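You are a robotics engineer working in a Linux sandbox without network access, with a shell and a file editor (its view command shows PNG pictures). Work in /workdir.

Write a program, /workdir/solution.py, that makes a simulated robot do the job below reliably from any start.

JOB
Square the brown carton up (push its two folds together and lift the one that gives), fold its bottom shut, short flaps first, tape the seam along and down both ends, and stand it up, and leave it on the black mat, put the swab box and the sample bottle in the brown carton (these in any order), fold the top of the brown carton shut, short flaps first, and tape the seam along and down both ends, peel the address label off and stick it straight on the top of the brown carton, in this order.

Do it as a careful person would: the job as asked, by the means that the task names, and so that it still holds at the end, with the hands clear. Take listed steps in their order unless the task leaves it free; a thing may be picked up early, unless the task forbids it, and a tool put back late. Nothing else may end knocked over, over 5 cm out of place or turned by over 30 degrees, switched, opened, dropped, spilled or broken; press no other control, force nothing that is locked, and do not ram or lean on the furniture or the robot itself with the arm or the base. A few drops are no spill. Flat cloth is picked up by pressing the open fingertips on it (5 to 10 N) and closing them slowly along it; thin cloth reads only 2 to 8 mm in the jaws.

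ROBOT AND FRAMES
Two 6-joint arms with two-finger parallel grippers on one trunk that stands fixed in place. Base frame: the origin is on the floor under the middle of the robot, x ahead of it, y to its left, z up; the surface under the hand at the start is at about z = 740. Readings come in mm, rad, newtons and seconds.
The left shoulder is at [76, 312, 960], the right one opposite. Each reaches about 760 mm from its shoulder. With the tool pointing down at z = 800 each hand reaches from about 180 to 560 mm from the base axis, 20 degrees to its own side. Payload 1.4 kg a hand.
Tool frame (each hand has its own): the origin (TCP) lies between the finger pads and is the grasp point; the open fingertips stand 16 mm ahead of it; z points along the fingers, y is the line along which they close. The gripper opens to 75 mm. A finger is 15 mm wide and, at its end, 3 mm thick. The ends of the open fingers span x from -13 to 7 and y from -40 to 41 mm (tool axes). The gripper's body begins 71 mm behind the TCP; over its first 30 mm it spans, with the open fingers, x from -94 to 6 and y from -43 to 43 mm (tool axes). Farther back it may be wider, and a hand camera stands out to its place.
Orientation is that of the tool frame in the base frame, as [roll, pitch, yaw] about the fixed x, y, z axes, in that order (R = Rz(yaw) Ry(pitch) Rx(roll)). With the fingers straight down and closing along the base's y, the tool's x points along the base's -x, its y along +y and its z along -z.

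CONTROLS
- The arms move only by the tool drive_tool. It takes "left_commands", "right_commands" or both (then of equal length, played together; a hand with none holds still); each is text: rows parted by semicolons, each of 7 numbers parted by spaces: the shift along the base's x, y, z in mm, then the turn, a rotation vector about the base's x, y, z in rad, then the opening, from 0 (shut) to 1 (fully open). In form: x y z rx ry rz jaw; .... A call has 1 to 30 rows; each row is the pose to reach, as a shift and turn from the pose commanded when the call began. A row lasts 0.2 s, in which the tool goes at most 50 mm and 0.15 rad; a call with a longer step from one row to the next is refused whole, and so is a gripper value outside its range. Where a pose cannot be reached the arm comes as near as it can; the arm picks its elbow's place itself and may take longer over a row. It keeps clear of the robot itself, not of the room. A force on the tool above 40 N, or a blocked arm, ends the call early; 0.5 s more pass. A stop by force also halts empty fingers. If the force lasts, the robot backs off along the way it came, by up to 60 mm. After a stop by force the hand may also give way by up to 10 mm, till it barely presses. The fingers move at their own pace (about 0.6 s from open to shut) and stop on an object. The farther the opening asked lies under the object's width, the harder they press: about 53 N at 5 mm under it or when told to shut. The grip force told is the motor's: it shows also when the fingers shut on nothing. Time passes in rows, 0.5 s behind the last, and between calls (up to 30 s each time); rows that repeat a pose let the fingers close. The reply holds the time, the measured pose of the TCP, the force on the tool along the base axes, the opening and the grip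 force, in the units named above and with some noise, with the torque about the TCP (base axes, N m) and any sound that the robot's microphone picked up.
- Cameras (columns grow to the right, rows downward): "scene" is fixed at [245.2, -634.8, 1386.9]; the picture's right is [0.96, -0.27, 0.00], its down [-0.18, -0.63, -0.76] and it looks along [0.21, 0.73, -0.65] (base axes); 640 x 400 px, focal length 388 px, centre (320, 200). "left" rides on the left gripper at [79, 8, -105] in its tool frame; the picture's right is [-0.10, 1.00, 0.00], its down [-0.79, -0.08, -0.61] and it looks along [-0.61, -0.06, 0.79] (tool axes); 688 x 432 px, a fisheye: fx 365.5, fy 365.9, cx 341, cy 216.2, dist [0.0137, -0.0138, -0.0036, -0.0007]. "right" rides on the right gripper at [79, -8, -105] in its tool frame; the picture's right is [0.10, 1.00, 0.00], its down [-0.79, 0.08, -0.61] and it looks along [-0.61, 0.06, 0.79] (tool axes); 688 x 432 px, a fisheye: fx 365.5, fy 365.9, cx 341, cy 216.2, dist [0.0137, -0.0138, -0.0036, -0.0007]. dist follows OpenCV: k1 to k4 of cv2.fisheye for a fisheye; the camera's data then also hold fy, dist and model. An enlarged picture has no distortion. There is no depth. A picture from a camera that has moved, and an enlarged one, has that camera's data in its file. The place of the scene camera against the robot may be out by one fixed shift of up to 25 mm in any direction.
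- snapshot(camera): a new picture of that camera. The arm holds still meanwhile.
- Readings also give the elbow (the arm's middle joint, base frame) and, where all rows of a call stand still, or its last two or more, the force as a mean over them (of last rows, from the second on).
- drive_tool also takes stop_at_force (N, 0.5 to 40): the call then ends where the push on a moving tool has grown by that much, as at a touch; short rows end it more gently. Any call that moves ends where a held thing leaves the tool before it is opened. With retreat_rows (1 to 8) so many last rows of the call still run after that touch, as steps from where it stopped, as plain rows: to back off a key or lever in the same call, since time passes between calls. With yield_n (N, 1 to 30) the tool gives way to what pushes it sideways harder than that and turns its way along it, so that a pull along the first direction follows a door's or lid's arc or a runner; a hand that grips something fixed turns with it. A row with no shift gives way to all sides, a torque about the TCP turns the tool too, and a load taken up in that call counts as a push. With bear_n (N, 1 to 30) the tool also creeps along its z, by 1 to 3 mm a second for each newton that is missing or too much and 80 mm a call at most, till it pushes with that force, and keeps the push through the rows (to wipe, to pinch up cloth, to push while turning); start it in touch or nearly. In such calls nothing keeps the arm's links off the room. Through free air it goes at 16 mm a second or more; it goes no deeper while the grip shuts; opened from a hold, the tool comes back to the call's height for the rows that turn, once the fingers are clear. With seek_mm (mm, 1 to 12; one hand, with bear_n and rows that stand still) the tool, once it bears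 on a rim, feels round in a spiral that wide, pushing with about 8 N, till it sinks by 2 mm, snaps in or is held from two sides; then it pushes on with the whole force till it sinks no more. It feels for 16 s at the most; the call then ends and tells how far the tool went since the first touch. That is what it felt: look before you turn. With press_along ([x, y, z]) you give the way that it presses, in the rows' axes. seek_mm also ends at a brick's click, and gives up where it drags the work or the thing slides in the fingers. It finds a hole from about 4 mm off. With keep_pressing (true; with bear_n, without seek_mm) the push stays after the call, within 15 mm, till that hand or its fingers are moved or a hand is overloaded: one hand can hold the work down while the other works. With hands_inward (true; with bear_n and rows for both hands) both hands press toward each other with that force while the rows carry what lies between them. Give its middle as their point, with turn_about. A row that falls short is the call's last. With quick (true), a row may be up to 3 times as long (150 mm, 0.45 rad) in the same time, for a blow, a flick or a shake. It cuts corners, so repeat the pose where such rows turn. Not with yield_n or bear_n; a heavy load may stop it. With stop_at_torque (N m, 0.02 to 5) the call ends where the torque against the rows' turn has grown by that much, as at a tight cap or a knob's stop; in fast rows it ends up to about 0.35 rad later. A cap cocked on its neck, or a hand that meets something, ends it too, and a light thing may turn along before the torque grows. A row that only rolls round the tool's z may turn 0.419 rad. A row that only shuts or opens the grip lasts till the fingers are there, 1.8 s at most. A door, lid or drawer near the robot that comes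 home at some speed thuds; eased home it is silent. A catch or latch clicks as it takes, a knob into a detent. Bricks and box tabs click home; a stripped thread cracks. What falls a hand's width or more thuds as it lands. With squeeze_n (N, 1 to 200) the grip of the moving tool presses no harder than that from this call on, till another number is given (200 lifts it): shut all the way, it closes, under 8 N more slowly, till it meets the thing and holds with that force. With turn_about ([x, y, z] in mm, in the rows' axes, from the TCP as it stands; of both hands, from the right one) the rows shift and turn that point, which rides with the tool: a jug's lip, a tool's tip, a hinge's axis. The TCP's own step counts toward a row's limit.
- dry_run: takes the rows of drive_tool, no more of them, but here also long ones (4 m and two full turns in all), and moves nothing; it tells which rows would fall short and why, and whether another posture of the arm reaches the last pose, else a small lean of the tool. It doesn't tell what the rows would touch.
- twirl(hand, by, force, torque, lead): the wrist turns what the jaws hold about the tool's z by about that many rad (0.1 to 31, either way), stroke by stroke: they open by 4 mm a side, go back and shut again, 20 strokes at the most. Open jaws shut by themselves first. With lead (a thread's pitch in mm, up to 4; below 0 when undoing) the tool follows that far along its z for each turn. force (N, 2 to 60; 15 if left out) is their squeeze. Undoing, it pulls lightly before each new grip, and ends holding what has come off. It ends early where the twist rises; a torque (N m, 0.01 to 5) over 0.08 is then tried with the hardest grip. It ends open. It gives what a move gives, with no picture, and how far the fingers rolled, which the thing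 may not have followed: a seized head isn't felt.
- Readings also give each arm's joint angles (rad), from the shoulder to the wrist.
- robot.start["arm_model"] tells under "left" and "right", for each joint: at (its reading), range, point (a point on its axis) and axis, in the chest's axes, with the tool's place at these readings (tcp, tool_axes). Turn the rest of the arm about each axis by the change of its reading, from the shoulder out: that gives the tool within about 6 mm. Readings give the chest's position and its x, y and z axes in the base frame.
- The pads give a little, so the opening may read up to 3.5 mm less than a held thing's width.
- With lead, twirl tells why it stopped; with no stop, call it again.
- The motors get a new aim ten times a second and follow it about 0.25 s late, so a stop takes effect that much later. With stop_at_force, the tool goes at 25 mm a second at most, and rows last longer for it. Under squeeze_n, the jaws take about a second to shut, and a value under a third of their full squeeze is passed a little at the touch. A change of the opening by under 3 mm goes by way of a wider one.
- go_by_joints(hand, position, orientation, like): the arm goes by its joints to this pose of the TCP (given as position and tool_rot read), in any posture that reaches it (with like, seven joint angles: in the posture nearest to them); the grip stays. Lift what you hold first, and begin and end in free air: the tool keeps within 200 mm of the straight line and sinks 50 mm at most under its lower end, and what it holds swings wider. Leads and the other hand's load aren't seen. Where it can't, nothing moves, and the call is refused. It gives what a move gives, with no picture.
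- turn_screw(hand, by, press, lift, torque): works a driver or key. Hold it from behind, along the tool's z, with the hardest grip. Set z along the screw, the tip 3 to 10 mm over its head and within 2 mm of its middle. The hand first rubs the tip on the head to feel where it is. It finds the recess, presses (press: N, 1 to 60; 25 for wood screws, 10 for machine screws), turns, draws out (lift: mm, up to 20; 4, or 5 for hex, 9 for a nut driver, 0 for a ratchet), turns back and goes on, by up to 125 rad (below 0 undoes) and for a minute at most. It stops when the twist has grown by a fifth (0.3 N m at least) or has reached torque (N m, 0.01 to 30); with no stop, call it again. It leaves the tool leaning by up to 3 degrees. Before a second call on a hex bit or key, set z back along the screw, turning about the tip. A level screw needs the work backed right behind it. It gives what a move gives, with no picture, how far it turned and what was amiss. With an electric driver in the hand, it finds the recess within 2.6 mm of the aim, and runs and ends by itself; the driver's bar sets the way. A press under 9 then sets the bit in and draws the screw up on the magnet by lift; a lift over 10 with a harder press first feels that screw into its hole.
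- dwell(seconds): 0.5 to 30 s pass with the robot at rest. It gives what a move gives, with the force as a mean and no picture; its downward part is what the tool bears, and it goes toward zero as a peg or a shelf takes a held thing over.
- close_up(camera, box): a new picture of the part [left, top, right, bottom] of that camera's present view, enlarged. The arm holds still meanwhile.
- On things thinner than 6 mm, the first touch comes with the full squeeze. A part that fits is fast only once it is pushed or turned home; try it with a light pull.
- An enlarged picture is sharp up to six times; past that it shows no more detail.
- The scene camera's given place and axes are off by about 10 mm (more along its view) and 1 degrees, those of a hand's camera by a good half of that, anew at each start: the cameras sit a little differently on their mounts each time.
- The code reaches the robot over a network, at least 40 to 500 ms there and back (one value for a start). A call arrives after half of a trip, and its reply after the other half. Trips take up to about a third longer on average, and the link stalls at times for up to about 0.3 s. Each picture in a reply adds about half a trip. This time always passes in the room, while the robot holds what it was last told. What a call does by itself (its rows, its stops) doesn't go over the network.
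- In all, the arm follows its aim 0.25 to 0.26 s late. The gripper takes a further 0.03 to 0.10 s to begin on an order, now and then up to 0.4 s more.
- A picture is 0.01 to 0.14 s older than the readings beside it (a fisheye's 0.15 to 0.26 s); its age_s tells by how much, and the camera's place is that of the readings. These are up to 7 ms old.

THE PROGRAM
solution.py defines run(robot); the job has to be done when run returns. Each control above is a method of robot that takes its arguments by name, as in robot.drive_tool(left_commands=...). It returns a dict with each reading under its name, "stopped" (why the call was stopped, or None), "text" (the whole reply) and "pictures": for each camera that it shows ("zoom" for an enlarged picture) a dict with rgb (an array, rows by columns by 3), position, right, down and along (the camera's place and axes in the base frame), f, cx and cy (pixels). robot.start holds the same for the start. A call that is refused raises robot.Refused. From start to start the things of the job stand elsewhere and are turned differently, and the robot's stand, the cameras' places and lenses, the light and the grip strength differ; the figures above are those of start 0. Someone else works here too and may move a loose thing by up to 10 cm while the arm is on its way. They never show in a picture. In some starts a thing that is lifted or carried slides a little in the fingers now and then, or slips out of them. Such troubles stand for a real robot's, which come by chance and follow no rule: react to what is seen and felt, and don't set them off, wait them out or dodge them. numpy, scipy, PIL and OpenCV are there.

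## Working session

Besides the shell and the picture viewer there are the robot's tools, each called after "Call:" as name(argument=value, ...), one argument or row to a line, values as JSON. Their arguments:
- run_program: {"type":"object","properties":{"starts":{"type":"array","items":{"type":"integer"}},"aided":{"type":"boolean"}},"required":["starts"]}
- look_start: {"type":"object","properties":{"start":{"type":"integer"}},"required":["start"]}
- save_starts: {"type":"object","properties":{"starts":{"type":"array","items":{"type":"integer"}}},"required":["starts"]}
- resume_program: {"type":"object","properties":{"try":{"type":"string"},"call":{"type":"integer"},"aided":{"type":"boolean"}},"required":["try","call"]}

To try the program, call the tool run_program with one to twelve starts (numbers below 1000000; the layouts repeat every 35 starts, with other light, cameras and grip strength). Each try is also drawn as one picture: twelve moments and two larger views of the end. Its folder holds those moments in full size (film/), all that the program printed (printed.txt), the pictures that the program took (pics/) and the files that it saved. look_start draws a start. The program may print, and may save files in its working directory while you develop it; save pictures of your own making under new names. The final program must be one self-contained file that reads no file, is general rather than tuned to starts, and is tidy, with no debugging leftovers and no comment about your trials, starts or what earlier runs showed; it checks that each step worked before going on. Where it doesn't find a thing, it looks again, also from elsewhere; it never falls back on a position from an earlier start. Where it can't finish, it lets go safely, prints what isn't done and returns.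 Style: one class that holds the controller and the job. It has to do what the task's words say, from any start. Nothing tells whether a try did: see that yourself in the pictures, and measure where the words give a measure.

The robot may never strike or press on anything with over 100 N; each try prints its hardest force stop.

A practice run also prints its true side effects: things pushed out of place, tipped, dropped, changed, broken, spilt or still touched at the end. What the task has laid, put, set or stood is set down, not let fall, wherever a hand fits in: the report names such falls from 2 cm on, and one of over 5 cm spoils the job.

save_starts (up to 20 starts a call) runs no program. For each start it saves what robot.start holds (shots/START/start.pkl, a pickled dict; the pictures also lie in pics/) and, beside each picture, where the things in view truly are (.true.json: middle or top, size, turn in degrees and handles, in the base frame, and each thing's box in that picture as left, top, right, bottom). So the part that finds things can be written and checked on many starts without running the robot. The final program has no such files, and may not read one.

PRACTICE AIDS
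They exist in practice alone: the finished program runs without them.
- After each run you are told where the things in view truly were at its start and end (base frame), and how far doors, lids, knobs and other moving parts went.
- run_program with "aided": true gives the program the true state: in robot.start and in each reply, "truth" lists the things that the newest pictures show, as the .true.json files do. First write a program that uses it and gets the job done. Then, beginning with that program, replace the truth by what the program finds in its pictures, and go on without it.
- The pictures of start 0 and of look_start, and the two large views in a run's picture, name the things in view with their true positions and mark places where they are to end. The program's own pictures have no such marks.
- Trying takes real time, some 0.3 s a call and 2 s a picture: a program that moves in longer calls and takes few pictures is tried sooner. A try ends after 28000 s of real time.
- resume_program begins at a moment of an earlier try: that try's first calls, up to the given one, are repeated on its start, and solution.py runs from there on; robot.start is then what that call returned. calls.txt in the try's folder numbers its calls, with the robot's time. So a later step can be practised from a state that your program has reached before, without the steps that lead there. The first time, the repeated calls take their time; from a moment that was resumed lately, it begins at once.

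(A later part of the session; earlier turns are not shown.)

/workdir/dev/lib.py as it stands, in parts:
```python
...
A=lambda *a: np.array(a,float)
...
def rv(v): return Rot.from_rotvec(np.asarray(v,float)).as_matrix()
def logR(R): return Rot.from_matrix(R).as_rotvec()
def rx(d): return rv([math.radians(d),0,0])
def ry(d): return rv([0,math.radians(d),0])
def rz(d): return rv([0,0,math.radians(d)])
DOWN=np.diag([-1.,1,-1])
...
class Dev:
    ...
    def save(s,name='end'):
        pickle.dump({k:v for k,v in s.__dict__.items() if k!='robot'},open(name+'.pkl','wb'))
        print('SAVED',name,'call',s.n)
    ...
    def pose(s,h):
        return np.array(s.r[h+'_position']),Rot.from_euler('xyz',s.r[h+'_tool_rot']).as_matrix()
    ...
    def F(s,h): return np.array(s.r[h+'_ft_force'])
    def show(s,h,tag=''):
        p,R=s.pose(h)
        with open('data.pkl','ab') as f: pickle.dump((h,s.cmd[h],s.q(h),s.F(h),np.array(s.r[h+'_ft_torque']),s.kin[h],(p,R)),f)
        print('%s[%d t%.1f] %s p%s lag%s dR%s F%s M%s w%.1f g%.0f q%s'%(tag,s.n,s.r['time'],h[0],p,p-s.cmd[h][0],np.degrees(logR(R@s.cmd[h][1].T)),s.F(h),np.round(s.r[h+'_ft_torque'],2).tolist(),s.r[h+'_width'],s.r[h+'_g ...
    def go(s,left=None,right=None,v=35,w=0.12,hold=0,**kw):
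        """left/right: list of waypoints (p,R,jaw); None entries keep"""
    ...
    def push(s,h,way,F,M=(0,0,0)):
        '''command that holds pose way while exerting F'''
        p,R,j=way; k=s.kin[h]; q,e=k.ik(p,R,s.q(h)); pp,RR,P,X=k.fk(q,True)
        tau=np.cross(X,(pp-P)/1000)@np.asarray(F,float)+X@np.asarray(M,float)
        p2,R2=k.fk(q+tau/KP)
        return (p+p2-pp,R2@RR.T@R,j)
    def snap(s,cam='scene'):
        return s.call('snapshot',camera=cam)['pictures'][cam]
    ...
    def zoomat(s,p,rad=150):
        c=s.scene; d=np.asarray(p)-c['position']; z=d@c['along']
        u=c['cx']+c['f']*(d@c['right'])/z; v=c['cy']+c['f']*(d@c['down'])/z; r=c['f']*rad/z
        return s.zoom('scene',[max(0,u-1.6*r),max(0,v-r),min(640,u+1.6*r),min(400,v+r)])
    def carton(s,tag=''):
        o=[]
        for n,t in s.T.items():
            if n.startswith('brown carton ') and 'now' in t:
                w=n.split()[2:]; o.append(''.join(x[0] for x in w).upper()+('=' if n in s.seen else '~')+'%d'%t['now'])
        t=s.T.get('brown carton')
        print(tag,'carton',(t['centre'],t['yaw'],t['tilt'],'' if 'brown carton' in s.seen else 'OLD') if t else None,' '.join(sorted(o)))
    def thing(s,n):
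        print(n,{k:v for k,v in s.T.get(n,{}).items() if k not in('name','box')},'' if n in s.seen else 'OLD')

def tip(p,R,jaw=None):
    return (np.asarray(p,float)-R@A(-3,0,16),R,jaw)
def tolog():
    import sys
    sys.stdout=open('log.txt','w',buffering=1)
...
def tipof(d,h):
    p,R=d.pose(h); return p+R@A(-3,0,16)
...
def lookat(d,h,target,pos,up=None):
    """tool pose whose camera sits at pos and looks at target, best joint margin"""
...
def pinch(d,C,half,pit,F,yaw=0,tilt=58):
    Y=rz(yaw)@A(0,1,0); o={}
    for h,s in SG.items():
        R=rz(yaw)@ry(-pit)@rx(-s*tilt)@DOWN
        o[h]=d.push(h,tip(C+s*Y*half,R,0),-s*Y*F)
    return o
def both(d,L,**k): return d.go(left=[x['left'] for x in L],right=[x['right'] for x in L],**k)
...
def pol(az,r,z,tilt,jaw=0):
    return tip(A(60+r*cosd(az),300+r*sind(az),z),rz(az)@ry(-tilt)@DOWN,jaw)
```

Call:
resume_program(
  try="runs/042_start3",
  call=164,
  aided=true,
)

```text
start 3: the program ran to its end; ended at 507 s after 25 calls; force stops 0; side effects: none; picture: runs/045_start3/film.png
truly, at the start (base frame, mm): brown carton middle [380.0, 70.0, 744.0], turned -90.0 degrees; black mat top [385.0, 0.0, 742.0], turned -90.0 degrees; swab box middle [307.0, 259.0, 760.0], turned 50.0 degrees; brown carton inside top [335.0, 70.0, 815.0], turned -90.0 degrees; sample bottle middle [425.0, 329.0, 777.0], turned 29.0 degrees; address label middle [540.0, 275.0, 815.0], turned -90.0 degrees; brown carton back bottom flap middle [294.0, -70.0, 753.0], turned to 0.0 degrees (shut 90.0, open 0.0); brown carton front bottom flap middle [294.0, 70.0, 744.0], turned to 0.0 degrees (shut 90.0, open 0.0); brown carton right bottom flap middle [298.0, -100.0, 746.0], turned to -0.0 degrees (shut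 90.0, open 0.0); brown carton left bottom flap middle [298.0, 100.0, 750.0], turned to 0.0 degrees (shut 90.0, open 0.0); brown carton back wall middle [380.0, -70.0, 753.0], turned to 178.0 degrees (shut 90.0, open 0.0); brown carton right wall middle [380.0, -100.0, 746.0], turned to 2.0 degrees (shut 90.0, open 0.0); brown carton left wall middle [380.0, 100.0, 750.0], turned to 2.0 degrees (shut 90.0, open 0.0); brown carton back top flap middle [466.0, -70.0, 753.0], turned to 0.0 degrees (shut 90.0, open 0.0); brown carton left top flap middle [462.0, 100.0, 750.0], turned to 0.0 degrees (shut 90.0, open 0.0); brown carton right top flap middle [462.0, -100.0, 746.0], turned to -0.0 degrees (shut 90.0, open 0.0)
truly, at the end (base frame, mm): brown carton middle [427.0, -7.0, 863.0], turned -82.0 degrees; black mat top [385.0, 0.0, 742.0], turned -90.0 degrees; swab box middle [307.0, 261.0, 760.0], turned 49.0 degrees; brown carton inside top [499.0, 4.0, 907.0], turned -82.0 degrees; sample bottle middle [425.0, 329.0, 777.0], turned 29.0 degrees; address label middle [540.0, 275.0, 815.0], turned -90.0 degrees; brown carton right bottom flap middle [509.0, -64.0, 905.0], turned to 97.5 degrees (shut 90.0, open 0.0); brown carton right wall middle [513.0, -99.0, 862.0], turned to 88.7 degrees (shut 90.0, open 0.0); brown carton front bottom flap middle [463.0, -2.0, 913.0], turned to 90.7 degrees (shut 90.0, open 0.0); brown carton back bottom flap middle [535.0, 6.0, 913.0], turned to 89.8 degrees (shut 90.0, open 0.0); brown carton right top flap middle [512.0, -99.0, 780.0], turned to 0.2 degrees (shut 90.0, open 0.0); brown carton back wall middle [570.0, 11.0, 861.0], turned to 91.3 degrees (shut 90.0, open 0.0); brown carton front top flap middle [428.0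, -7.0, 777.0], turned to 3.7 degrees (shut 90.0, open 0.0); red tape gun middle [433.0, -340.0, 769.0], turned 78.0 degrees; label feeder middle [566.0, 275.0, 777.0], turned -90.0 degrees; carton leaflet middle [779.0, 0.0, 873.0], turned -90.0 degrees
truly, parts that move: brown carton back bottom flap turns from 90 (shut) to 0 (open) degrees: 0 at the start, 0 to 89.9 on the way, 89.8 at the end; brown carton front bottom flap turns from 90 (shut) to 0 (open) degrees: 0 at the start, 0 to 90.8 on the way, 90.7 at the end; brown carton right bottom flap turns from 90 (shut) to 0 (open) degrees: -0 at the start, -0 to 97.7 on the way, 97.5 at the end; brown carton left bottom flap turns from 90 (shut) to 0 (open) degrees: 0 at the start, 0 to 0 on the way, 0 at the end; brown carton back wall turns from 90 (shut) to 0 (open) degrees: 178 at the start, 91.3 to 178 on the way, 91.3 at the end; brown carton right wall turns from 90 (shut) to 0 (open) degrees: 2 at the start, 2 to 88.7 on the way, 88.7 at the end; brown carton left wall turns from 90 (shut) to 0 (open) degrees: 2 at the start, 2 to 2 on the way, 2 at the end; brown carton back top flap turns from 90 (shut) to 0 (open) degrees: 0 at the start, -0.1 to 2.9 on the way, 1 at the end
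```

```bash
cd /workdir; C=2 S=0.7 K=3 ./last
```

```text
/workdir/runs/045_start3
SAVED gundown call 168
pinch 171 [366.7  56.5 857.6] [ 369.3 -149.8  864.4] [-0.6  5.4 -1. ] [ 0.9 -5.7 -1.1] [339.0, -47.0, 864.0] -89.0 90 True
0.25 172 [381.9  63.1 876.9] [ 384.8 -143.8  884. ] [-2.3  5.   0. ] [-2.2 -4.8 -0.3] [355.0, -41.0, 886.0] -89.0 100 True
0.5 173 [396.3  68.7 896.5] [ 400.9 -138.7  903.9] [-1.7  4.6 -0.8] [-0.2 -5.9  0.3] [372.0, -36.0, 910.0] -89.0 112 True
0.75 174 [411.3  75.4 883.3] [ 414.6 -131.8  892.9] [-3.2  5.6  0.8] [-1.2 -5.8  0.3] [386.0, -29.0, 892.0] -89.0 103 True
1 175 [427.9  81.3 869.8] [ 429.  -125.6  879.9] [-3.4  5.5 -0.5] [-1.6 -5.7  1. ] [400.0, -23.0, 873.0] -89.0 94 True
down 176 [426.8  81.1 854.7] [ 429.6 -125.1  862.8] [-3.1  5.6  0.9] [-0.3 -5.   1.5] [401.0, -23.0, 863.0] -88.0 91 True
off 177 [428.3 103.2 853.2] [ 429.9 -148.5  860.6] [-0.1 -0.4 -0.9] [-0.2 -0.2 -0.3] [400.0, -23.0, 863.0] -88.0 91 True
pinch 180 [359.6  66.5 825.2] [ 359.5 -119.8  829.4] [ 0.  -0.2  1. ] [-0.2  0.1 -1.8] [400.0, -23.0, 863.0] -88.0 91 True
0.25 181 [370.4  72.  850.1] [ 369.7 -114.   855.8] [-2.   1.3  1.1] [-2.1  0.2 -0.5] [400.0, -23.0, 863.0] -88.0 91 True
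0.5 182 [379.3  78.2 874.8] [ 379.4 -107.4  881.3] [-2.8  0.3  0.6] [-1.8  0.  -0.1] [400.0, -23.0, 863.0] -88.0 91 True
0.75 183 [390.2  84.2 864.8] [ 391.1 -101.8  871.3] [-2.4 -0.7  1.1] [-2.4 -0.4  0.1] [418.0, -17.0, 863.0] -82.0 91 True
1 184 [399.4  90.3 852.9] [401.5 -96.7 860.1] [-3.9 -0.9  0. ] [-1.4 -0.9  0.5] [427.0, -7.0, 863.0] -82.0 91 True
down 185 [399.3  90.3 836.4] [401.2 -96.3 842.4] [0.  0.4 0.7] [ 0.2 -0.9  0.1] [427.0, -7.0, 863.0] -82.0 91 True
off 186 [397.5 122.8 827.8] [ 399.8 -128.8  835. ] [ 1.9  0.7 -0.8] [ 0.4  0.9 -0.6] [427.0, -7.0, 863.0] -82.0 91 True
brown carton inside None None
brown carton back wall [570.0, 11.0, 861.0] [582.0, -88.0, 862.0]
brown carton right wall [513.0, -99.0, 862.0] [443.0, -105.0, 863.0]
brown carton left wall [412.0, 58.0, 863.0] [481.0, 54.0, 863.0]
brown carton back top flap [568.0, 11.0, 775.0] [569.0, 11.0, 811.0]
brown carton left top flap [412.0, 57.0, 781.0] [412.0, 58.0, 817.0]
brown carton right top flap [512.0, -99.0, 780.0] [512.0, -99.0, 816.0]
brown carton front top flap [428.0, -7.0, 777.0] [427.0, -7.0, 813.0]
SAVED upright call 189
```

View /workdir/view/a.png

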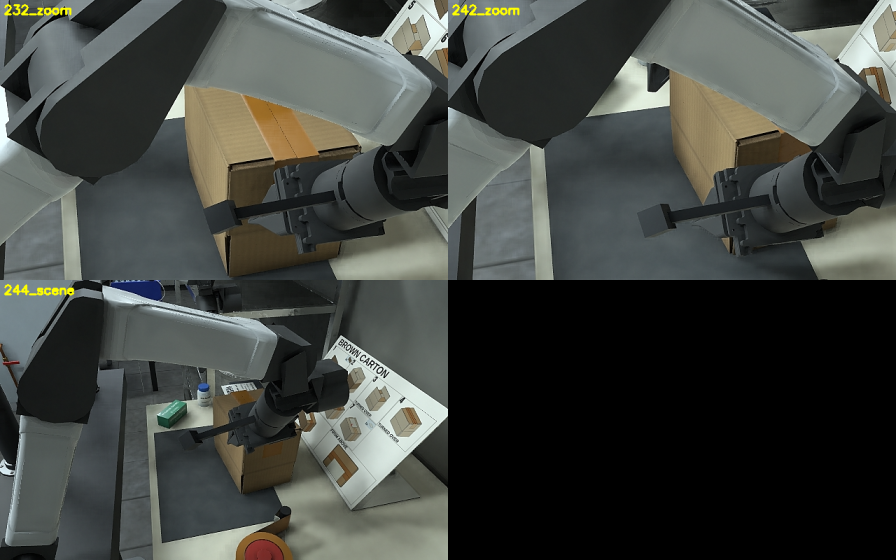

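```bash
cd /workdir; cat > solution.py <<'E'
import sys; sys.path.insert(0,'/workdir/dev')
from geo import *
def run(robot):
    tolog()
    d=Dev(robot,'/workdir/runs/045_start3/gundown.pkl'); d.strict=0
    def P(C,half,pit,F): return pinch(d,C,half,pit,F,tilt=38)
    def br(t=''):
        c=d.T['brown carton']; print(t,d.n,tipof(d,'left'),tipof(d,'right'),d.F('left'),d.F('right'),c['centre'],c['yaw'],c['tilt'],'brown carton' in d.seen)
    def turn(C,E,top):
        both(d,[P(C,122,45,0)],hold=1); both(d,[P(C,103,45,0),P(C,103,45,8)],v=6,hold=2); br('pinch')
        for f,g,z in ((.3,.2,(C[2]+top)/2),(.7,.45,top),(1,1,top),(1,1,E[2]+20)):
            both(d,[P(A(*(C+(E-C)*f)[:2],z),103,45-60*g,8)],v=12,w=.08,hold=1); br(f)
        both(d,[P(E-Z*5,103,-15,8)],v=5,hold=2); br('down')
        both(d,[P(E,103,-15,0),P(E,122,-15,0)],v=8,hold=2); br('off'); d.zoomat(E,170)
    C=A(411-40,-43,856)
    both(d,[P(C+A(0,0,110),135,20,0)])
    turn(C,A(420,-20,855),915)
    t=d.T['brown carton']['centre']
    turn(A(t[0]-37,t[1],813),A(400,0,832),872)
    both(d,[P(A(400,0,960),150,0,0)]); d.snap()
    for n in d.T:
        if 'top flap' in n or 'wall' in n or 'inside' in n: print(n,d.T[n].get('centre'),d.T[n].get('pivot'))
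    d.save('upright')
E
```

```text
(no output)
```

Call:
resume_program(
  try="runs/045_start3",
  call=168,
  aided=true,
)

```text
start 3: the program ran to its end; ended at 509 s after 21 calls; force stops 0; side effects: none; picture: runs/046_start3/film.png
truly, at the start (base frame, mm): brown carton middle [380.0, 70.0, 744.0], turned -90.0 degrees; black mat top [385.0, 0.0, 742.0], turned -90.0 degrees; swab box middle [307.0, 259.0, 760.0], turned 50.0 degrees; brown carton inside top [335.0, 70.0, 815.0], turned -90.0 degrees; sample bottle middle [425.0, 329.0, 777.0], turned 29.0 degrees; address label middle [540.0, 275.0, 815.0], turned -90.0 degrees; brown carton back bottom flap middle [294.0, -70.0, 753.0], turned to 0.0 degrees (shut 90.0, open 0.0); brown carton front bottom flap middle [294.0, 70.0, 744.0], turned to 0.0 degrees (shut 90.0, open 0.0); brown carton right bottom flap middle [298.0, -100.0, 746.0], turned to -0.0 degrees (shut 90.0, open 0.0); brown carton left bottom flap middle [298.0, 100.0, 750.0], turned to 0.0 degrees (shut 90.0, open 0.0); brown carton back wall middle [380.0, -70.0, 753.0], turned to 178.0 degrees (shut 90.0, open 0.0); brown carton right wall middle [380.0, -100.0, 746.0], turned to 2.0 degrees (shut 90.0, open 0.0); brown carton left wall middle [380.0, 100.0, 750.0], turned to 2.0 degrees (shut 90.0, open 0.0); brown carton back top flap middle [466.0, -70.0, 753.0], turned to 0.0 degrees (shut 90.0, open 0.0); brown carton left top flap middle [462.0, 100.0, 750.0], turned to 0.0 degrees (shut 90.0, open 0.0); brown carton right top flap middle [462.0, -100.0, 746.0], turned to -0.0 degrees (shut 90.0, open 0.0)
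truly, at the end (base frame, mm): brown carton middle [464.0, -1.0, 794.0], turned -89.0 degrees; swab box middle [307.0, 261.0, 760.0], turned 49.0 degrees; sample bottle middle [425.0, 329.0, 777.0], turned 29.0 degrees; address label middle [540.0, 275.0, 815.0], turned -90.0 degrees; brown carton left top flap middle [391.0, 98.0, 877.0], turned to 1.0 degrees (shut 90.0, open 0.0); brown carton right top flap middle [394.0, -105.0, 877.0], turned to 0.2 degrees (shut 90.0, open 0.0); brown carton left wall middle [390.0, 98.0, 795.0], turned to 88.7 degrees (shut 90.0, open 0.0); brown carton right wall middle [394.0, -105.0, 795.0], turned to 88.7 degrees (shut 90.0, open 0.0); brown carton front top flap middle [461.0, -1.0, 881.0], turned to 4.9 degrees (shut 90.0, open 0.0); brown carton back top flap middle [321.0, -6.0, 882.0], turned to 0.2 degrees (shut 90.0, open 0.0); brown carton left bottom flap middle [391.0, 63.0, 753.0], turned to 97.5 degrees (shut 90.0, open 0.0); brown carton right bottom flap middle [392.0, -70.0, 751.0], turned to 95.3 degrees (shut 90.0, open 0.0); brown carton back wall middle [320.0, -6.0, 795.0], turned to 91.3 degrees (shut 90.0, open 0.0); red tape gun middle [433.0, -340.0, 769.0], turned 78.0 degrees; brown carton back bottom flap middle [356.0, -6.0, 744.0], turned to 89.7 degrees (shut 90.0, open 0.0); label feeder middle [566.0, 275.0, 777.0], turned -90.0 degrees
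truly, parts that move: brown carton back bottom flap turns from 90 (shut) to 0 (open) degrees: 0 at the start, 0 to 89.9 on the way, 89.7 at the end; brown carton front bottom flap turns from 90 (shut) to 0 (open) degrees: 0 at the start, 0 to 90.8 on the way, 90.7 at the end; brown carton right bottom flap turns from 90 (shut) to 0 (open) degrees: -0 at the start, -0 to 97.7 on the way, 95.3 at the end; brown carton left bottom flap turns from 90 (shut) to 0 (open) degrees: 0 at the start, 0 to 97.5 on the way, 97.5 at the end; brown carton back wall turns from 90 (shut) to 0 (open) degrees: 178 at the start, 91.3 to 178 on the way, 91.3 at the end; brown carton right wall turns from 90 (shut) to 0 (open) degrees: 2 at the start, 2 to 88.7 on the way, 88.7 at the end; brown carton left wall turns from 90 (shut) to 0 (open) degrees: 2 at the start, 2 to 88.7 on the way, 88.7 at the end; brown carton back top flap turns from 90 (shut) to 0 (open) degrees: 0 at the start, -0.1 to 0.2 on the way, 0.2 at the end
```

```bash
cd /workdir; C=2 S=0.7 K=3 ./last
```

```text
/workdir/runs/046_start3
pinch 171 [367.   56.8 858. ] [ 369.  -149.1  864.8] [-2.   6.2  0.1] [-0.5 -7.3 -0.3] [339.0, -47.0, 864.0] -89.0 90 True
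0.3 172 [381.6  64.5 886.7] [ 383.7 -142.5  894.6] [-2.3  5.1 -1.1] [-1.5 -4.7 -0.2] [355.0, -39.0, 898.0] -90.0 105 True
0.7 173 [400.6  73.6 916.7] [ 404.5 -133.8  922.7] [-1.3  5.4 -0.7] [-0.8 -4.   1.4] [397.0, -29.0, 947.0] -89.0 175 True
1 174 [417.2  80.4 917.1] [ 421.  -126.7  922.9] [ 2.9  4.4 -0.8] [-3.7 -5.3 -1.3] [411.0, -23.0, 942.0] -89.0 170 True
1 175 [417.7  80.8 875.9] [ 421.1 -126.1  882.7] [-0.7  4.1  0.6] [-1.9 -4.9 -0.9] [413.0, -22.0, 902.0] -89.0 174 True
down 176 [416.6  80.2 853.1] [ 420.5 -125.8  858.8] [-3.  5.  1.] [ 0.  -5.4  0.8] [415.0, -23.0, 887.0] -88.0 180 True
off 177 [418.4 102.8 852.7] [ 419.6 -148.5  860.2] [ 2.9 -1.1 -0.4] [ 2.1  0.1 -0.9] [415.0, -23.0, 887.0] -88.0 180 True
pinch 180 [375.6  76.3 814.7] [ 375.3 -129.1  820.6] [-0.3  5.1  2. ] [ 0.6 -6.1 -1.8] [415.0, -24.0, 888.0] -88.0 180 True
0.3 181 [379.6  84.5 843. ] [ 383.6 -122.2  851.7] [-1.   4.2 -1.6] [-0.5 -3.4 -0.7] [441.0, -15.0, 897.0] -88.0 160 True
0.7 182 [389.2  93.1 872.8] [ 392.5 -113.6  881.8] [-2.6  4.8 -1.3] [-2.3 -4.3 -0.4] [461.0, -9.0, 851.0] -89.0 101 True
1 183 [398.1 100.1 872.9] [ 400.3 -106.7  880.2] [-2.3  4.8 -1. ] [-2.4 -5.4 -0.4] [446.0, -4.0, 813.0] -90.0 70 True
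1 184 [398.  100.3 853.7] [ 401.6 -106.5  861. ] [ 0.1  4.3 -0.3] [-0.1 -4.4 -0.1] [452.0, -3.0, 799.0] -89.0 76 True
down 185 [397.6 100.1 830.2] [ 400.9 -106.6  835.6] [-0.3  4.5  2.2] [-1.1 -4.7  1.9] [464.0, -1.0, 794.0] -89.0 90 True
off 186 [398.  122.9 829.8] [ 400.6 -128.7  837.2] [-0.6 -0.4 -1. ] [ 0.9 -0.3  0.7] [464.0, -1.0, 794.0] -89.0 90 True
brown carton inside None None
brown carton back wall [320.0, -6.0, 795.0] [324.0, -106.0, 795.0]
brown carton right wall [394.0, -105.0, 795.0] [464.0, -101.0, 794.0]
brown carton left wall [390.0, 98.0, 795.0] [320.0, 94.0, 795.0]
brown carton back top flap [321.0, -6.0, 882.0] [320.0, -6.0, 846.0]
brown carton left top flap [391.0, 98.0, 877.0] [390.0, 98.0, 842.0]
brown carton right top flap [394.0, -105.0, 877.0] [394.0, -105.0, 842.0]
brown carton front top flap [461.0, -1.0, 881.0] [464.0, -1.0, 845.0]
SAVED upright call 189
```

View /workdir/view/a.png

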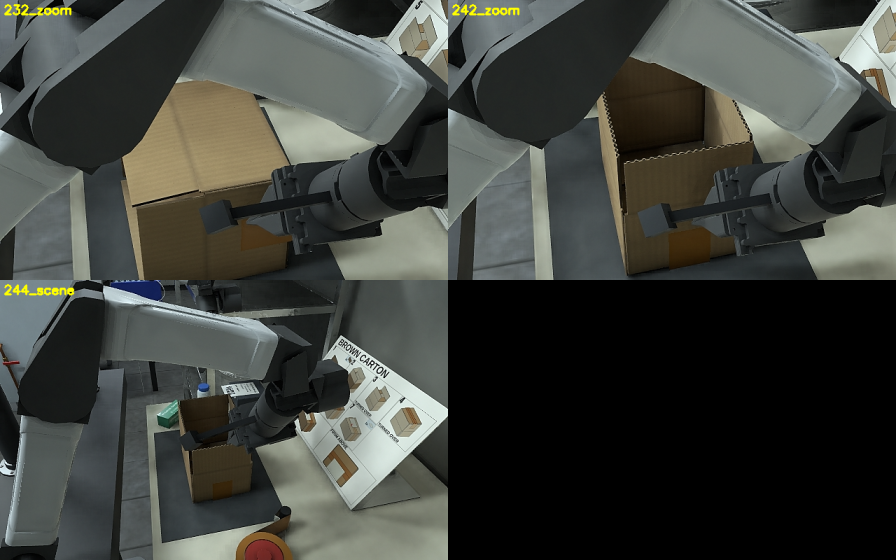

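```bash
cd /workdir
cat > solution.py <<'E'
import sys; sys.path.insert(0,'/workdir/dev')
from geo import *
def run(robot):
    tolog()
    d=Dev(robot,'/workdir/runs/046_start3/upright.pkl'); d.strict=0
    def mv(p,R,j=None,n=2,**k):
        b=np.zeros(3)
        for i in range(n):
            d.go(left=(p+b,R,j),hold=1,**k); b=b+(p-d.pose('left')[0])*.8
    def fl(): return [d.T['brown carton %s top flap'%k]['now'] for k in('left','right','front','back')]
    C=A(392,-3.5,0)
    d.go(right=(A(300,-330,980),DOWN,0),left=(A(330,250,960),DOWN,1))
    R=rz(49)@DOWN; p=A(307,261,779)
    d.go(left=[(p+Z*150,R,1),(p+Z*45,R,1)]); mv(p,R,v=15); d.go(left=(None,None,0),hold=6,squeeze_n=25); d.show('left'); d.thing('swab box')
    R2=rz(-89)@DOWN; p2=C+A(17,0,790)
    d.go(left=[(A(307,261,985),R),(A(350,120,985),DOWN),(p2+Z*195,R2)],hold=1); d.show('left'); d.thing('swab box'); d.snap('left')
    mv(p2+Z*120,R2); mv(p2+Z*40,R2,v=15); d.show('left'); print(fl()); mv(p2,R2,v=8,n=1); d.show('left');print(fl()); d.thing('swab box'); d.zoomat(C+Z*860,150)
    d.go(left=(None,None,.72),hold=3); d.go(left=(p2+Z*170,R2),v=20); d.thing('swab box'); print(fl()); d.carton()
    p=A(425,329,812); R=rz(-10)@DOWN
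    d.go(left=[(A(380,200,980),DOWN,1),(p+Z*50,R,1)]); mv(p,R,v=15); d.go(left=(None,None,0),hold=6); d.show('left'); d.thing('sample bottle')
    R2=DOWN; p2=C+A(-38,0,821)
    d.go(left=[(A(380,300,1005),R),(p2+Z*185,R2)],hold=1); d.show('left'); d.thing('sample bottle'); d.snap('left')
    mv(p2+Z*110,R2); mv(p2+Z*40,R2,v=15); d.show('left'); print(fl()); mv(p2,R2,v=8,n=1); d.show('left');print(fl()); d.thing('sample bottle'); d.zoomat(C+Z*860,150)
    d.go(left=(None,None,.72),hold=3); d.go(left=(p2+Z*150,R2),v=20); d.thing('sample bottle'); print(fl()); d.carton()
    d.go(left=(A(430,30,990),rz(-40)@DOWN)); d.snap('left'); d.thing('swab box'); d.thing('sample bottle')
    d.save('loaded')
E
```

```text
(no output)
```

Call:
resume_program(
  try="runs/046_start3",
  call=189,
  aided=true,
)

```text
start 3: the program ran to its end; ended at 565 s after 31 calls; force stops 2, the hardest at 54 N; side effects: water sample was dropped, not set down; sample bottle was let fall 14 cm into its place; picture: runs/047_start3/film.png
truly, at the start (base frame, mm): brown carton middle [380.0, 70.0, 744.0], turned -90.0 degrees; black mat top [385.0, 0.0, 742.0], turned -90.0 degrees; swab box middle [307.0, 259.0, 760.0], turned 50.0 degrees; brown carton inside top [335.0, 70.0, 815.0], turned -90.0 degrees; sample bottle middle [425.0, 329.0, 777.0], turned 29.0 degrees; address label middle [540.0, 275.0, 815.0], turned -90.0 degrees; brown carton back bottom flap middle [294.0, -70.0, 753.0], turned to 0.0 degrees (shut 90.0, open 0.0); brown carton front bottom flap middle [294.0, 70.0, 744.0], turned to 0.0 degrees (shut 90.0, open 0.0); brown carton right bottom flap middle [298.0, -100.0, 746.0], turned to -0.0 degrees (shut 90.0, open 0.0); brown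 carton left bottom flap middle [298.0, 100.0, 750.0], turned to 0.0 degrees (shut 90.0, open 0.0); brown carton back wall middle [380.0, -70.0, 753.0], turned to 178.0 degrees (shut 90.0, open 0.0); brown carton right wall middle [380.0, -100.0, 746.0], turned to 2.0 degrees (shut 90.0, open 0.0); brown carton left wall middle [380.0, 100.0, 750.0], turned to 2.0 degrees (shut 90.0, open 0.0); brown carton back top flap middle [466.0, -70.0, 753.0], turned to 0.0 degrees (shut 90.0, open 0.0); brown carton left top flap middle [462.0, 100.0, 750.0], turned to 0.0 degrees (shut 90.0, open 0.0); brown carton right top flap middle [462.0, -100.0, 746.0], turned to -0.0 degrees (shut 90.0, open 0.0)
truly, at the end (base frame, mm): brown carton middle [461.0, -2.0, 795.0], turned -90.0 degrees; swab box middle [406.0, -2.0, 770.0], turned -89.0 degrees; brown carton inside top [390.0, -2.0, 750.0], turned -90.0 degrees; sample bottle middle [348.0, 73.0, 786.0], turned 49.0 degrees; address label middle [540.0, 275.0, 815.0], turned -90.0 degrees; brown carton back top flap middle [317.0, -4.0, 881.0], turned to 0.3 degrees (shut 90.0, open 0.0); brown carton left top flap middle [389.0, 99.0, 877.0], turned to -0.4 degrees (shut 90.0, open 0.0); brown carton front top flap middle [458.0, -2.0, 881.0], turned to 4.1 degrees (shut 90.0, open 0.0); brown carton left wall middle [390.0, 99.0, 795.0], turned to 88.7 degrees (shut 90.0, open 0.0); brown carton back wall middle [317.0, -4.0, 794.0], turned to 91.3 degrees (shut 90.0, open 0.0); brown carton right top flap middle [388.0, -105.0, 877.0], turned to 0.2 degrees (shut 90.0, open 0.0); brown carton left bottom flap middle [391.0, 63.0, 748.0], turned to 89.9 degrees (shut 90.0, open 0.0); brown carton back bottom flap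 middle [353.0, -4.0, 744.0], turned to 89.7 degrees (shut 90.0, open 0.0); brown carton right wall middle [388.0, -105.0, 795.0], turned to 88.7 degrees (shut 90.0, open 0.0); brown carton front bottom flap middle [426.0, -2.0, 744.0], turned to 90.2 degrees (shut 90.0, open 0.0); brown carton right bottom flap middle [388.0, -69.0, 748.0], turned to 89.9 degrees (shut 90.0, open 0.0)
truly, parts that move: brown carton back bottom flap turns from 90 (shut) to 0 (open) degrees: 0 at the start, 0 to 89.9 on the way, 89.7 at the end; brown carton front bottom flap turns from 90 (shut) to 0 (open) degrees: 0 at the start, 0 to 90.8 on the way, 90.2 at the end; brown carton right bottom flap turns from 90 (shut) to 0 (open) degrees: -0 at the start, -0 to 97.7 on the way, 89.9 at the end; brown carton left bottom flap turns from 90 (shut) to 0 (open) degrees: 0 at the start, 0 to 97.5 on the way, 89.9 at the end; brown carton back wall turns from 90 (shut) to 0 (open) degrees: 178 at the start, 91.3 to 178 on the way, 91.3 at the end; brown carton right wall turns from 90 (shut) to 0 (open) degrees: 2 at the start, 2 to 88.7 on the way, 88.7 at the end; brown carton left wall turns from 90 (shut) to 0 (open) degrees: 2 at the start, 2 to 88.7 on the way, 88.7 at the end; brown carton back top flap turns from 90 (shut) to 0 (open) degrees: 0 at the start, -0.1 to 0.3 on the way, 0.3 at the end
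```

```bash
cd /workdir; C=3 S=0.7 K=5 ./last
```

```text
/workdir/runs/047_start3
[194 t519.8] l p[307.2 262.  777.7] lag[-1.6  2.4 -0.9] dR[0.1 0.3 0.7] F[ 0.1  0.2 -0.2] M[0.0, 0.0, 0.02] w44.2 g25 q[0.02, 0.35, 2.31, 0.48, 1.57, 0.88]
swab box {'centre': [306.0, 261.0, 760.0], 'size': [105.0, 45.0, 40.0], 'yaw': 50.0, 'tilt': 0, 'foot_top_z': [740.0, 780.0]} 
   [195] left hand out of reach, approached as far as the arm can: row 20 (row 20: joint 4 at its end (1 is at the shoulder); short by 11.0 mm and 0.122 rad)
[195 t524.5] l p[370.8  74.5 982.3] lag[0. 0. 0.] dR[0. 0. 0.] F[ 2.9 -2.2  0.7] M[0.03, 0.04, 0.06] w44.2 g25 q[0.62, 0.65, 0.96, 1.53, 1.57, 0.04]
swab box {'centre': [369.0, 71.0, 963.0], 'size': [105.0, 45.0, 40.0], 'yaw': -34.0, 'tilt': 2, 'foot_top_z': [942.0, 984.0]} 
[200 t532.0] l p[408.9  -3.7 829.2] lag[-1.5  0.3 -0.8] dR[-0.1 -0.2 -0.1] F[ 1.1 -0.3 -0.5] M[0.01, 0.02, 0.01] w44.2 g25 q[0.78, 1.0, 0.94, 1.2, 1.57, -0.77]
[1.0, 0.2, 4.9, 0.3]
[201 t534.2] l p[408.   -3.4 791.9] lag[-1.   0.1  1.9] dR[-0.1 -0.1 -0.1] F[ 1.6 -2.3  3.2] M[-0.16, 0.04, -0.02] w44.2 g25 q[0.78, 1.04, 1.02, 1.08, 1.57, -0.77]
[1.0, 0.2, 4.9, 0.3]
swab box {'centre': [407.0, -5.0, 774.0], 'size': [105.0, 45.0, 40.0], 'yaw': -89.0, 'tilt': 4, 'foot_top_z': [750.0, 797.0]} 
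   [204] left hand out of reach, approached as far as the arm can: row 7 (row 7: joint 4 at its end (1 is at the shoulder); short by 10.0 mm and 0.0 rad)
swab box {'centre': [409.0, -4.0, 772.0], 'size': [105.0, 45.0, 40.0], 'yaw': -89.0, 'tilt': 1, 'foot_top_z': [751.0, 794.0]} 
[1.0, 0.2, 4.2, 0.3]
 carton ([464.0, -1.0, 794.0], -89.0, 90, '') BBF=89 BTF=0 BW=91 FBF~90 FTF=4 LBF=92 LTF=1 LW=88 RBF=91 RTF=0 RW=88
[208 t550.3] l p[425.2 332.3 811.8] lag[-1.7 -2.8  1.8] dR[-0.2  0.5 -0.3] F[ 1.1 -0.1  4.6] M[-0.14, -0.01, -0.01] w37.7 g23 q[-0.06, 0.68, 1.6, 0.87, 1.57, -0.24]
sample bottle {'centre': [425.0, 332.0, 777.0], 'size': [46.0, 46.0, 74.0], 'yaw': 30.0, 'tilt': 1, 'foot_top_z': [740.0, 814.0]} 
   [209] left hand out of reach, approached as far as the arm can: row 12 (row 12: joint 4 at its end (1 is at the shoulder); short by 35.0 mm and 0.017 rad)
[209 t553.4] l p[ 364.6  131.1 1005.4] lag[0. 0. 0.] dR[0. 0. 0.] F[-2.8  0.6 -2.2] M[-0.03, -0.01, 0.02] w37.6 g23 q[0.46, 0.47, 1.14, 1.53, 1.57, 0.38]
sample bottle {'centre': [365.0, 126.0, 969.0], 'size': [46.0, 46.0, 74.0], 'yaw': 36.0, 'tilt': 1, 'foot_top_z': [931.0, 1007.0]} 
   [211] stopped in row 5 (left hand): the force on the tool passed its limit at 54 N (the readings are from after the stop); the commanded pose is now the measured one
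   [212] stopped in row 4 (left hand): the force on the tool passed its limit at 51 N (the readings are from after the stop); the commanded pose is now the measured one
   [213] left hand out of reach, approached as far as the arm can: row 1 (row 1: joint 4 at its end (1 is at the shoulder); short by 14.0 mm and 0.035 rad)
   [214] left hand out of reach, approached as far as the arm can: row 1 (row 1: joint 4 at its end (1 is at the shoulder); short by 14.0 mm and 0.017 rad)
[214 t559.2] l p[347.8  60.2 968.4] lag[0. 0. 0.] dR[0. 0. 0.] F[-1.3  0.3 -0.2] M[0.07, -0.01, -0.07] w37.5 g25 q[0.71, 0.65, 1.01, 1.55, 1.76, 0.6]
[-0.4, 0.2, 4.2, 0.3]
   [215] left hand out of reach, approached as far as the arm can: row 1 (row 1: joint 4 at its end (1 is at the shoulder); short by 8.0 mm and 0.017 rad)
[215 t560.2] l p[347.8  60.2 968.4] lag[0. 0. 0.] dR[0. 0. 0.] F[-0.1  0.4 -1.6] M[0.05, -0.01, -0.06] w37.5 g26 q[0.71, 0.65, 1.01, 1.55, 1.76, 0.6]
[-0.4, 0.2, 4.2, 0.3]
sample bottle {'centre': [349.0, 62.0, 929.0], 'size': [46.0, 46.0, 74.0], 'yaw': 31.0, 'tilt': 14, 'foot_top_z': [886.0, 973.0]} 
   [217] heard: thud
   [218] left hand out of reach, approached as far as the arm can: row 1 (row 1: joint 4 at its end (1 is at the shoulder); short by 17.0 mm and 0.052 rad)
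sample bottle {'centre': [348.0, 73.0, 786.0], 'size': [46.0, 46.0, 74.0], 'yaw': 49.0, 'tilt': 0, 'foot_top_z': [749.0, 824.0]} 
[-0.4, 0.2, 4.1, 0.3]
 carton ([461.0, -2.0, 795.0], -90.0, 90, '') BBF=89 BTF=0 BW=91 FBF=90 FTF=4 LBF=89 LTF=0 LW=88 RBF~91 RTF=0 RW=88
   [219] left hand out of reach, approached as far as the arm can: row 1 (row 1: joint 4 at its end (1 is at the shoulder); short by 16.0 mm and 0.105 rad)
swab box {'centre': [406.0, -2.0, 770.0], 'size': [105.0, 45.0, 40.0], 'yaw': -89.0, 'tilt': 0, 'foot_top_z': [750.0, 790.0]} 
sample bottle {'centre': [348.0, 73.0, 786.0], 'size': [46.0, 46.0, 74.0], 'yaw': 49.0, 'tilt': 0, 'foot_top_z': [749.0, 824.0]} 
SAVED loaded call 220
```

View /workdir/view/a.png

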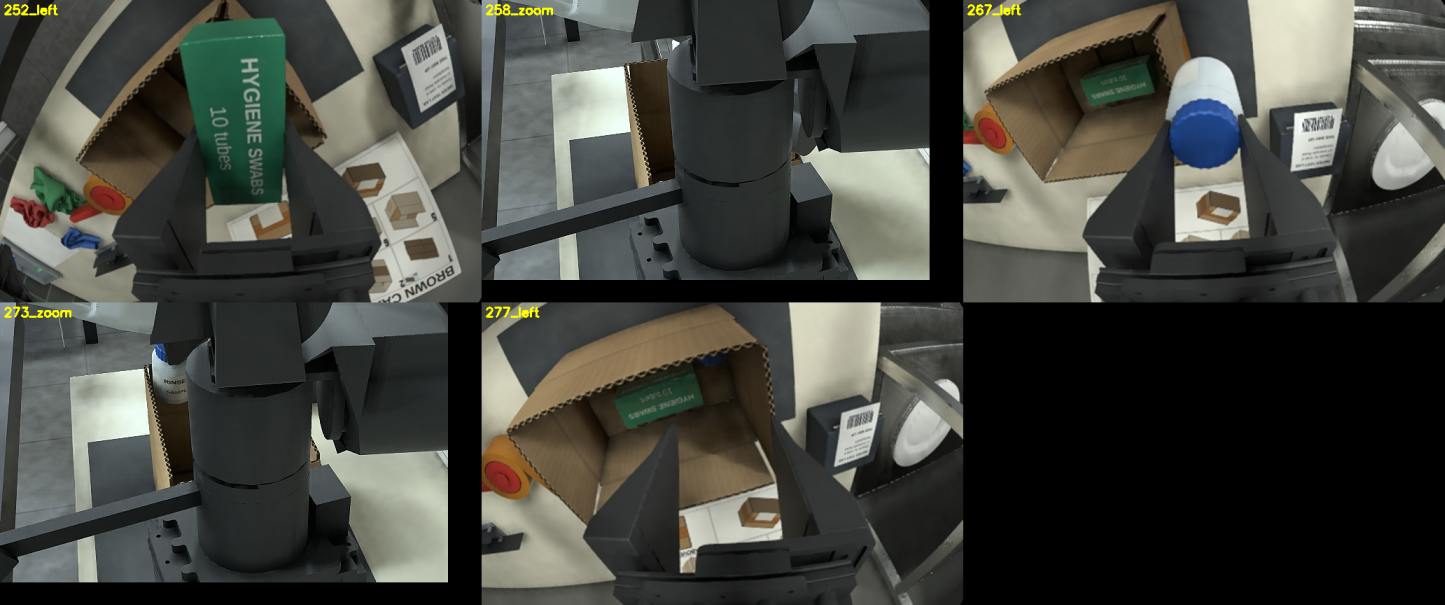

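```bash
cd /workdir
cat > solution.py <<'E'
import sys; sys.path.insert(0,'/workdir/dev')
from geo import *
def run(robot):
    tolog()
    d=Dev(robot,'/workdir/runs/045_start3/gundown.pkl')
    def mv(w,n=2,**k):
        p,R,j=w; b=np.zeros(3); B=np.eye(3)
        for i in range(n):
            d.go(left=(p+b,B@R,j),hold=1,**k); pp,RR=d.pose('left'); b=b+(p-pp)*.8; B=rv(.8*logR(R@RR.T))@B
    def lb(t):
        c=d.T['address label']; print(t,d.n,tipof(d,'left'),d.F('left'),d.r['left_width'],c['centre'],c['size'],c['yaw'],c['tilt'],c['foot_top_z'],'address label' in d.seen)
    d.go(right=(A(230,-420,950),DOWN,0))
    R=ry(-48)@DOWN@rz(-90); E=A(483,275,815)
    d.go(left=[pol(0,300,1000,35,.4),tip(E+A(-30,0,120),R,.4),tip(E+A(-20,0,20),R,.4)])
    mv(tip(E+A(-15,0,0),R,.4),v=10); lb('pre'); d.snap('left')
    mv(tip(E+A(17,0,0),R,.4),v=6); lb('in'); d.zoomat(E+A(30,0,10),70)
    d.go(left=(None,None,0),hold=5); lb('shut'); d.zoomat(E+A(30,0,10),70); d.save('gripped')
    for s in (20,45,70,95,130):
        d.go(left=tip(E+A(17+.5*s,0,.87*s),R,0),v=6,hold=1); lb(s)
        if s in(45,95): d.zoomat(E+A(50,0,40),100)
    d.snap('left'); d.save('peeled')
E
```

```text
(no output)
```

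Call:
resume_program(
  try="runs/045_start3",
  call=168,
  aided=true,
)

```text
start 3: the program ran to its end; ended at 497 s after 18 calls; force stops 0; side effects: lab label is still touched; picture: runs/048_start3/film.png
truly, at the start (base frame, mm): brown carton middle [380.0, 70.0, 744.0], turned -90.0 degrees; black mat top [385.0, 0.0, 742.0], turned -90.0 degrees; swab box middle [307.0, 259.0, 760.0], turned 50.0 degrees; brown carton inside top [335.0, 70.0, 815.0], turned -90.0 degrees; sample bottle middle [425.0, 329.0, 777.0], turned 29.0 degrees; address label middle [540.0, 275.0, 815.0], turned -90.0 degrees; brown carton back bottom flap middle [294.0, -70.0, 753.0], turned to 0.0 degrees (shut 90.0, open 0.0); brown carton front bottom flap middle [294.0, 70.0, 744.0], turned to 0.0 degrees (shut 90.0, open 0.0); brown carton right bottom flap middle [298.0, -100.0, 746.0], turned to -0.0 degrees (shut 90.0, open 0.0); brown carton left bottom flap middle [298.0, 100.0, 750.0], turned to 0.0 degrees (shut 90.0, open 0.0); brown carton back wall middle [380.0, -70.0, 753.0], turned to 178.0 degrees (shut 90.0, open 0.0); brown carton right wall middle [380.0, -100.0, 746.0], turned to 2.0 degrees (shut 90.0, open 0.0); brown carton left wall middle [380.0, 100.0, 750.0], turned to 2.0 degrees (shut 90.0, open 0.0); brown carton back top flap middle [466.0, -70.0, 753.0], turned to 0.0 degrees (shut 90.0, open 0.0); brown carton left top flap middle [462.0, 100.0, 750.0], turned to 0.0 degrees (shut 90.0, open 0.0); brown carton right top flap middle [462.0, -100.0, 746.0], turned to -0.0 degrees (shut 90.0, open 0.0)
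truly, at the end (base frame, mm): brown carton middle [339.0, -42.0, 863.0], turned -90.0 degrees; swab box middle [307.0, 261.0, 760.0], turned 49.0 degrees; brown carton inside top [411.0, -42.0, 908.0], turned -90.0 degrees; sample bottle middle [425.0, 329.0, 777.0], turned 29.0 degrees; address label middle [588.0, 276.0, 900.0], turned -89.0 degrees; label feeder middle [566.0, 275.0, 777.0], turned -90.0 degrees; green tea towel middle [356.0, -477.0, 756.0]; brown carton left wall middle [411.0, 58.0, 863.0], turned to 88.7 degrees (shut 90.0, open 0.0); red tape gun middle [433.0, -340.0, 769.0], turned 78.0 degrees; red cloth middle [327.0, -662.0, 757.0]; brown carton back wall middle [483.0, -46.0, 863.0], turned to 91.3 degrees (shut 90.0, open 0.0); brown carton back bottom flap middle [447.0, -45.0, 914.0], turned to 89.9 degrees (shut 90.0, open 0.0); brown carton right wall middle [410.0, -146.0, 863.0], turned to 88.7 degrees (shut 90.0, open 0.0); brown carton front bottom flap middle [375.0, -42.0, 914.0], turned to 90.8 degrees (shut 90.0, open 0.0); brown carton right bottom flap middle [411.0, -110.0, 905.0], turned to 97.7 degrees (shut 90.0, open 0.0); carton leaflet middle [779.0, 0.0, 873.0], turned -90.0 degrees
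truly, parts that move: brown carton back bottom flap turns from 90 (shut) to 0 (open) degrees: 0 at the start, 0 to 89.9 on the way, 89.9 at the end; brown carton front bottom flap turns from 90 (shut) to 0 (open) degrees: 0 at the start, 0 to 90.8 on the way, 90.8 at the end; brown carton right bottom flap turns from 90 (shut) to 0 (open) degrees: -0 at the start, -0 to 97.7 on the way, 97.7 at the end; brown carton left bottom flap turns from 90 (shut) to 0 (open) degrees: 0 at the start, 0 to 0 on the way, 0 at the end; brown carton back wall turns from 90 (shut) to 0 (open) degrees: 178 at the start, 91.3 to 178 on the way, 91.3 at the end; brown carton right wall turns from 90 (shut) to 0 (open) degrees: 2 at the start, 2 to 88.7 on the way, 88.7 at the end; brown carton left wall turns from 90 (shut) to 0 (open) degrees: 2 at the start, 2 to 88.7 on the way, 88.7 at the end; brown carton back top flap turns from 90 (shut) to 0 (open) degrees: 0 at the start, -0.1 to 0 on the way, -0.1 at the end
```

```bash
cd /workdir; C=3 S=0.7 K=6 ./last
```

```text
/workdir/runs/048_start3
pre 172 [467.9 275.2 815.5] [ 1.  -0.5 -1.7] 30.1 [540.0, 275.0, 815.0] [76.0, 114.0, 0.0] -90.0 0 [814.0, 816.0] True
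in 175 [499.8 275.8 814.8] [-3.2  0.   0.9] 30.1 [540.0, 275.0, 815.0] [76.0, 114.0, 0.0] -90.0 0 [815.0, 816.0] True
shut 177 [504.7 275.4 821.6] [-3.7 -1.   5.5] 0.5 [545.0, 275.0, 827.0] [76.0, 114.0, 0.0] -89.0 0 [815.0, 839.0] True
SAVED gripped call 178
20 179 [507.5 276.1 829.3] [-0.8  0.8 -1. ] 0.5 [547.0, 276.0, 830.0] [76.0, 114.0, 0.0] -89.0 8 [815.0, 846.0] True
45 180 [517.9 276.5 850.4] [-0.3  0.  -1.9] 0.5 [555.0, 277.0, 841.0] [76.0, 114.0, 0.0] -89.0 27 [815.0, 866.0] True
70 182 [532.4 277.4 873.9] [-0.3 -0.6 -1.1] 0.5 [563.0, 277.0, 852.0] [76.0, 114.0, 0.0] -89.0 42 [815.0, 890.0] True
95 183 [545.9 277.1 895.3] [-0.8 -0.6 -1.5] 0.5 [570.0, 277.0, 868.0] [76.0, 114.0, 0.0] -89.0 51 [825.0, 911.0] True
130 185 [563.4 276.6 926.5] [-1.8  0.4  0.1] 0.5 [588.0, 276.0, 900.0] [76.0, 114.0, 0.0] -89.0 51 [857.0, 942.0] True
SAVED peeled call 186
```

View /workdir/view/a.png

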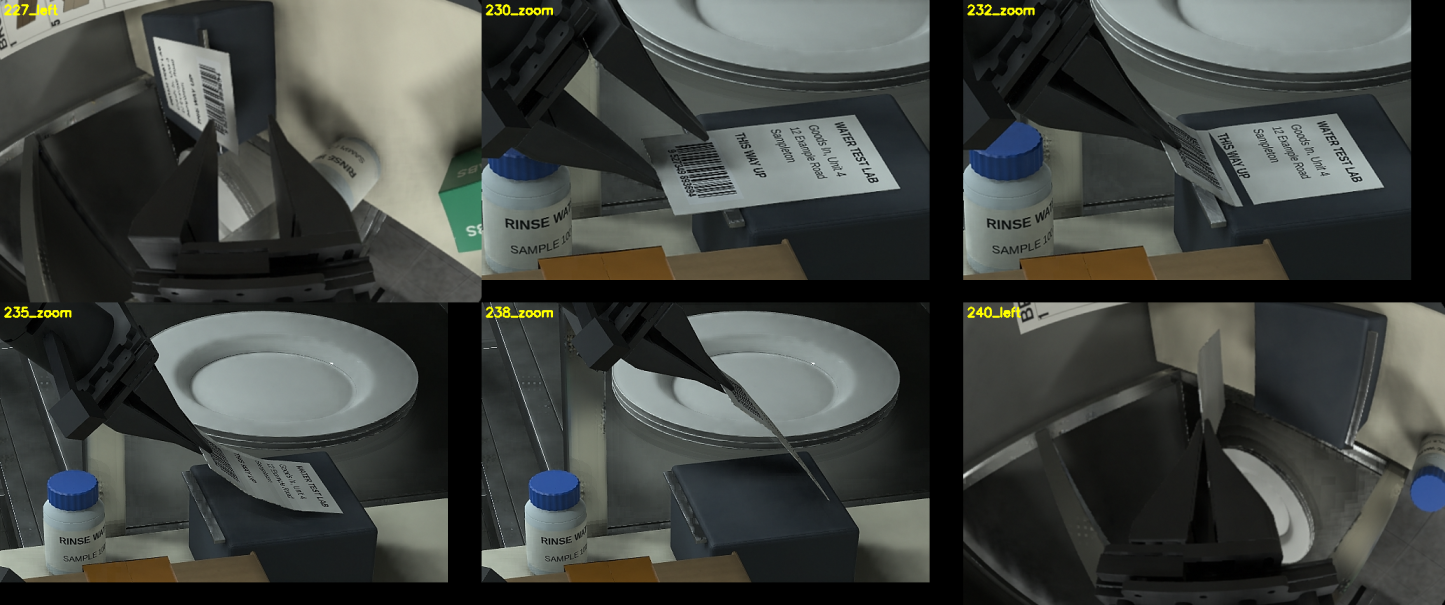

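```bash
cd /workdir
cat > solution.py <<'E'
import sys; sys.path.insert(0,'/workdir/dev')
from geo import *
def run(robot):
    tolog()
    d=Dev(robot,'/workdir/runs/048_start3/peeled.pkl')
    def mv(h,w,n=2,**k):
        p,R,j=w; b=np.zeros(3); B=np.eye(3)
        for i in range(n):
            d.go(**{h:(p+b,B@R,j)},hold=1,**k); pp,RR=d.pose(h); b=b+(p-pp)*.8; B=rv(.8*logR(R@RR.T))@B
    def lb(t):
        c=d.T['address label']; print(t,d.n,tipof(d,'left'),d.F('left'),d.r['left_width'],c['centre'],c['yaw'],c['tilt'],c['foot_top_z'],'address label' in d.seen, d.T['brown carton']['centre'])
    RL=lambda t: rz(-90)@ry(-t)@DOWN@rz(-90)
    C=A(411,-43,916); Y=A(0,1,0)
    d.go(left=[tip(A(470,250,980),rz(-20)@ry(-55)@DOWN@rz(-90)),tip(A(430,120,1010),rz(-70)@ry(-60)@DOWN@rz(-90)),tip(C+A(0,15,85),RL(62))],hold=1); lb('over')
    d.go(right=lookat(d,'right',C+A(0,0,20),A(250,-130,990))); d.snap('right')
    mv('left',tip(C+A(0,17,64),RL(62)),v=10); lb('near')
    for y,z in((19,50),(26,35),(33,20),(36,8)):
        d.go(left=tip(C+A(0,y,z),RL(62)),v=5,hold=2); lb(z)
        if z in(35,8): d.snap('right')
    d.save('laid')
    RR=rx(25)@DOWN
    d.go(right=[tip(C+A(0,-70,70),RR,0),tip(C+A(0,-35,15),RR,0)]); d.go(right=[tip(C+A(0,-35,0),RR,0),d.push('right',tip(C+A(0,-35,0),RR,0),(0,0,-10))],v=5,hold=3); lb('pressed')
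    d.go(left=(None,None,.12),hold=3); lb('open'); d.snap('left')
    for y,z in((50,10),(65,12),(85,15),(110,30)):
        d.go(left=tip(C+A(0,y,z),RL(62)),v=4,hold=1); lb(y)
    d.snap('left'); d.save('free')
    d.go(left=tip(C+A(-30,230,60),RL(55)))
    d.go(right=[d.push('right',tip(C+A(0,y,0),RR,0),(0,1,-8)) for y in(-10,20,50)],v=6,hold=2); lb('wiped'); d.snap('left')
    d.go(right=tip(C+A(0,-50,80),RR,0)); lb('end'); d.snap('left')
E
```

```text
(no output)
```

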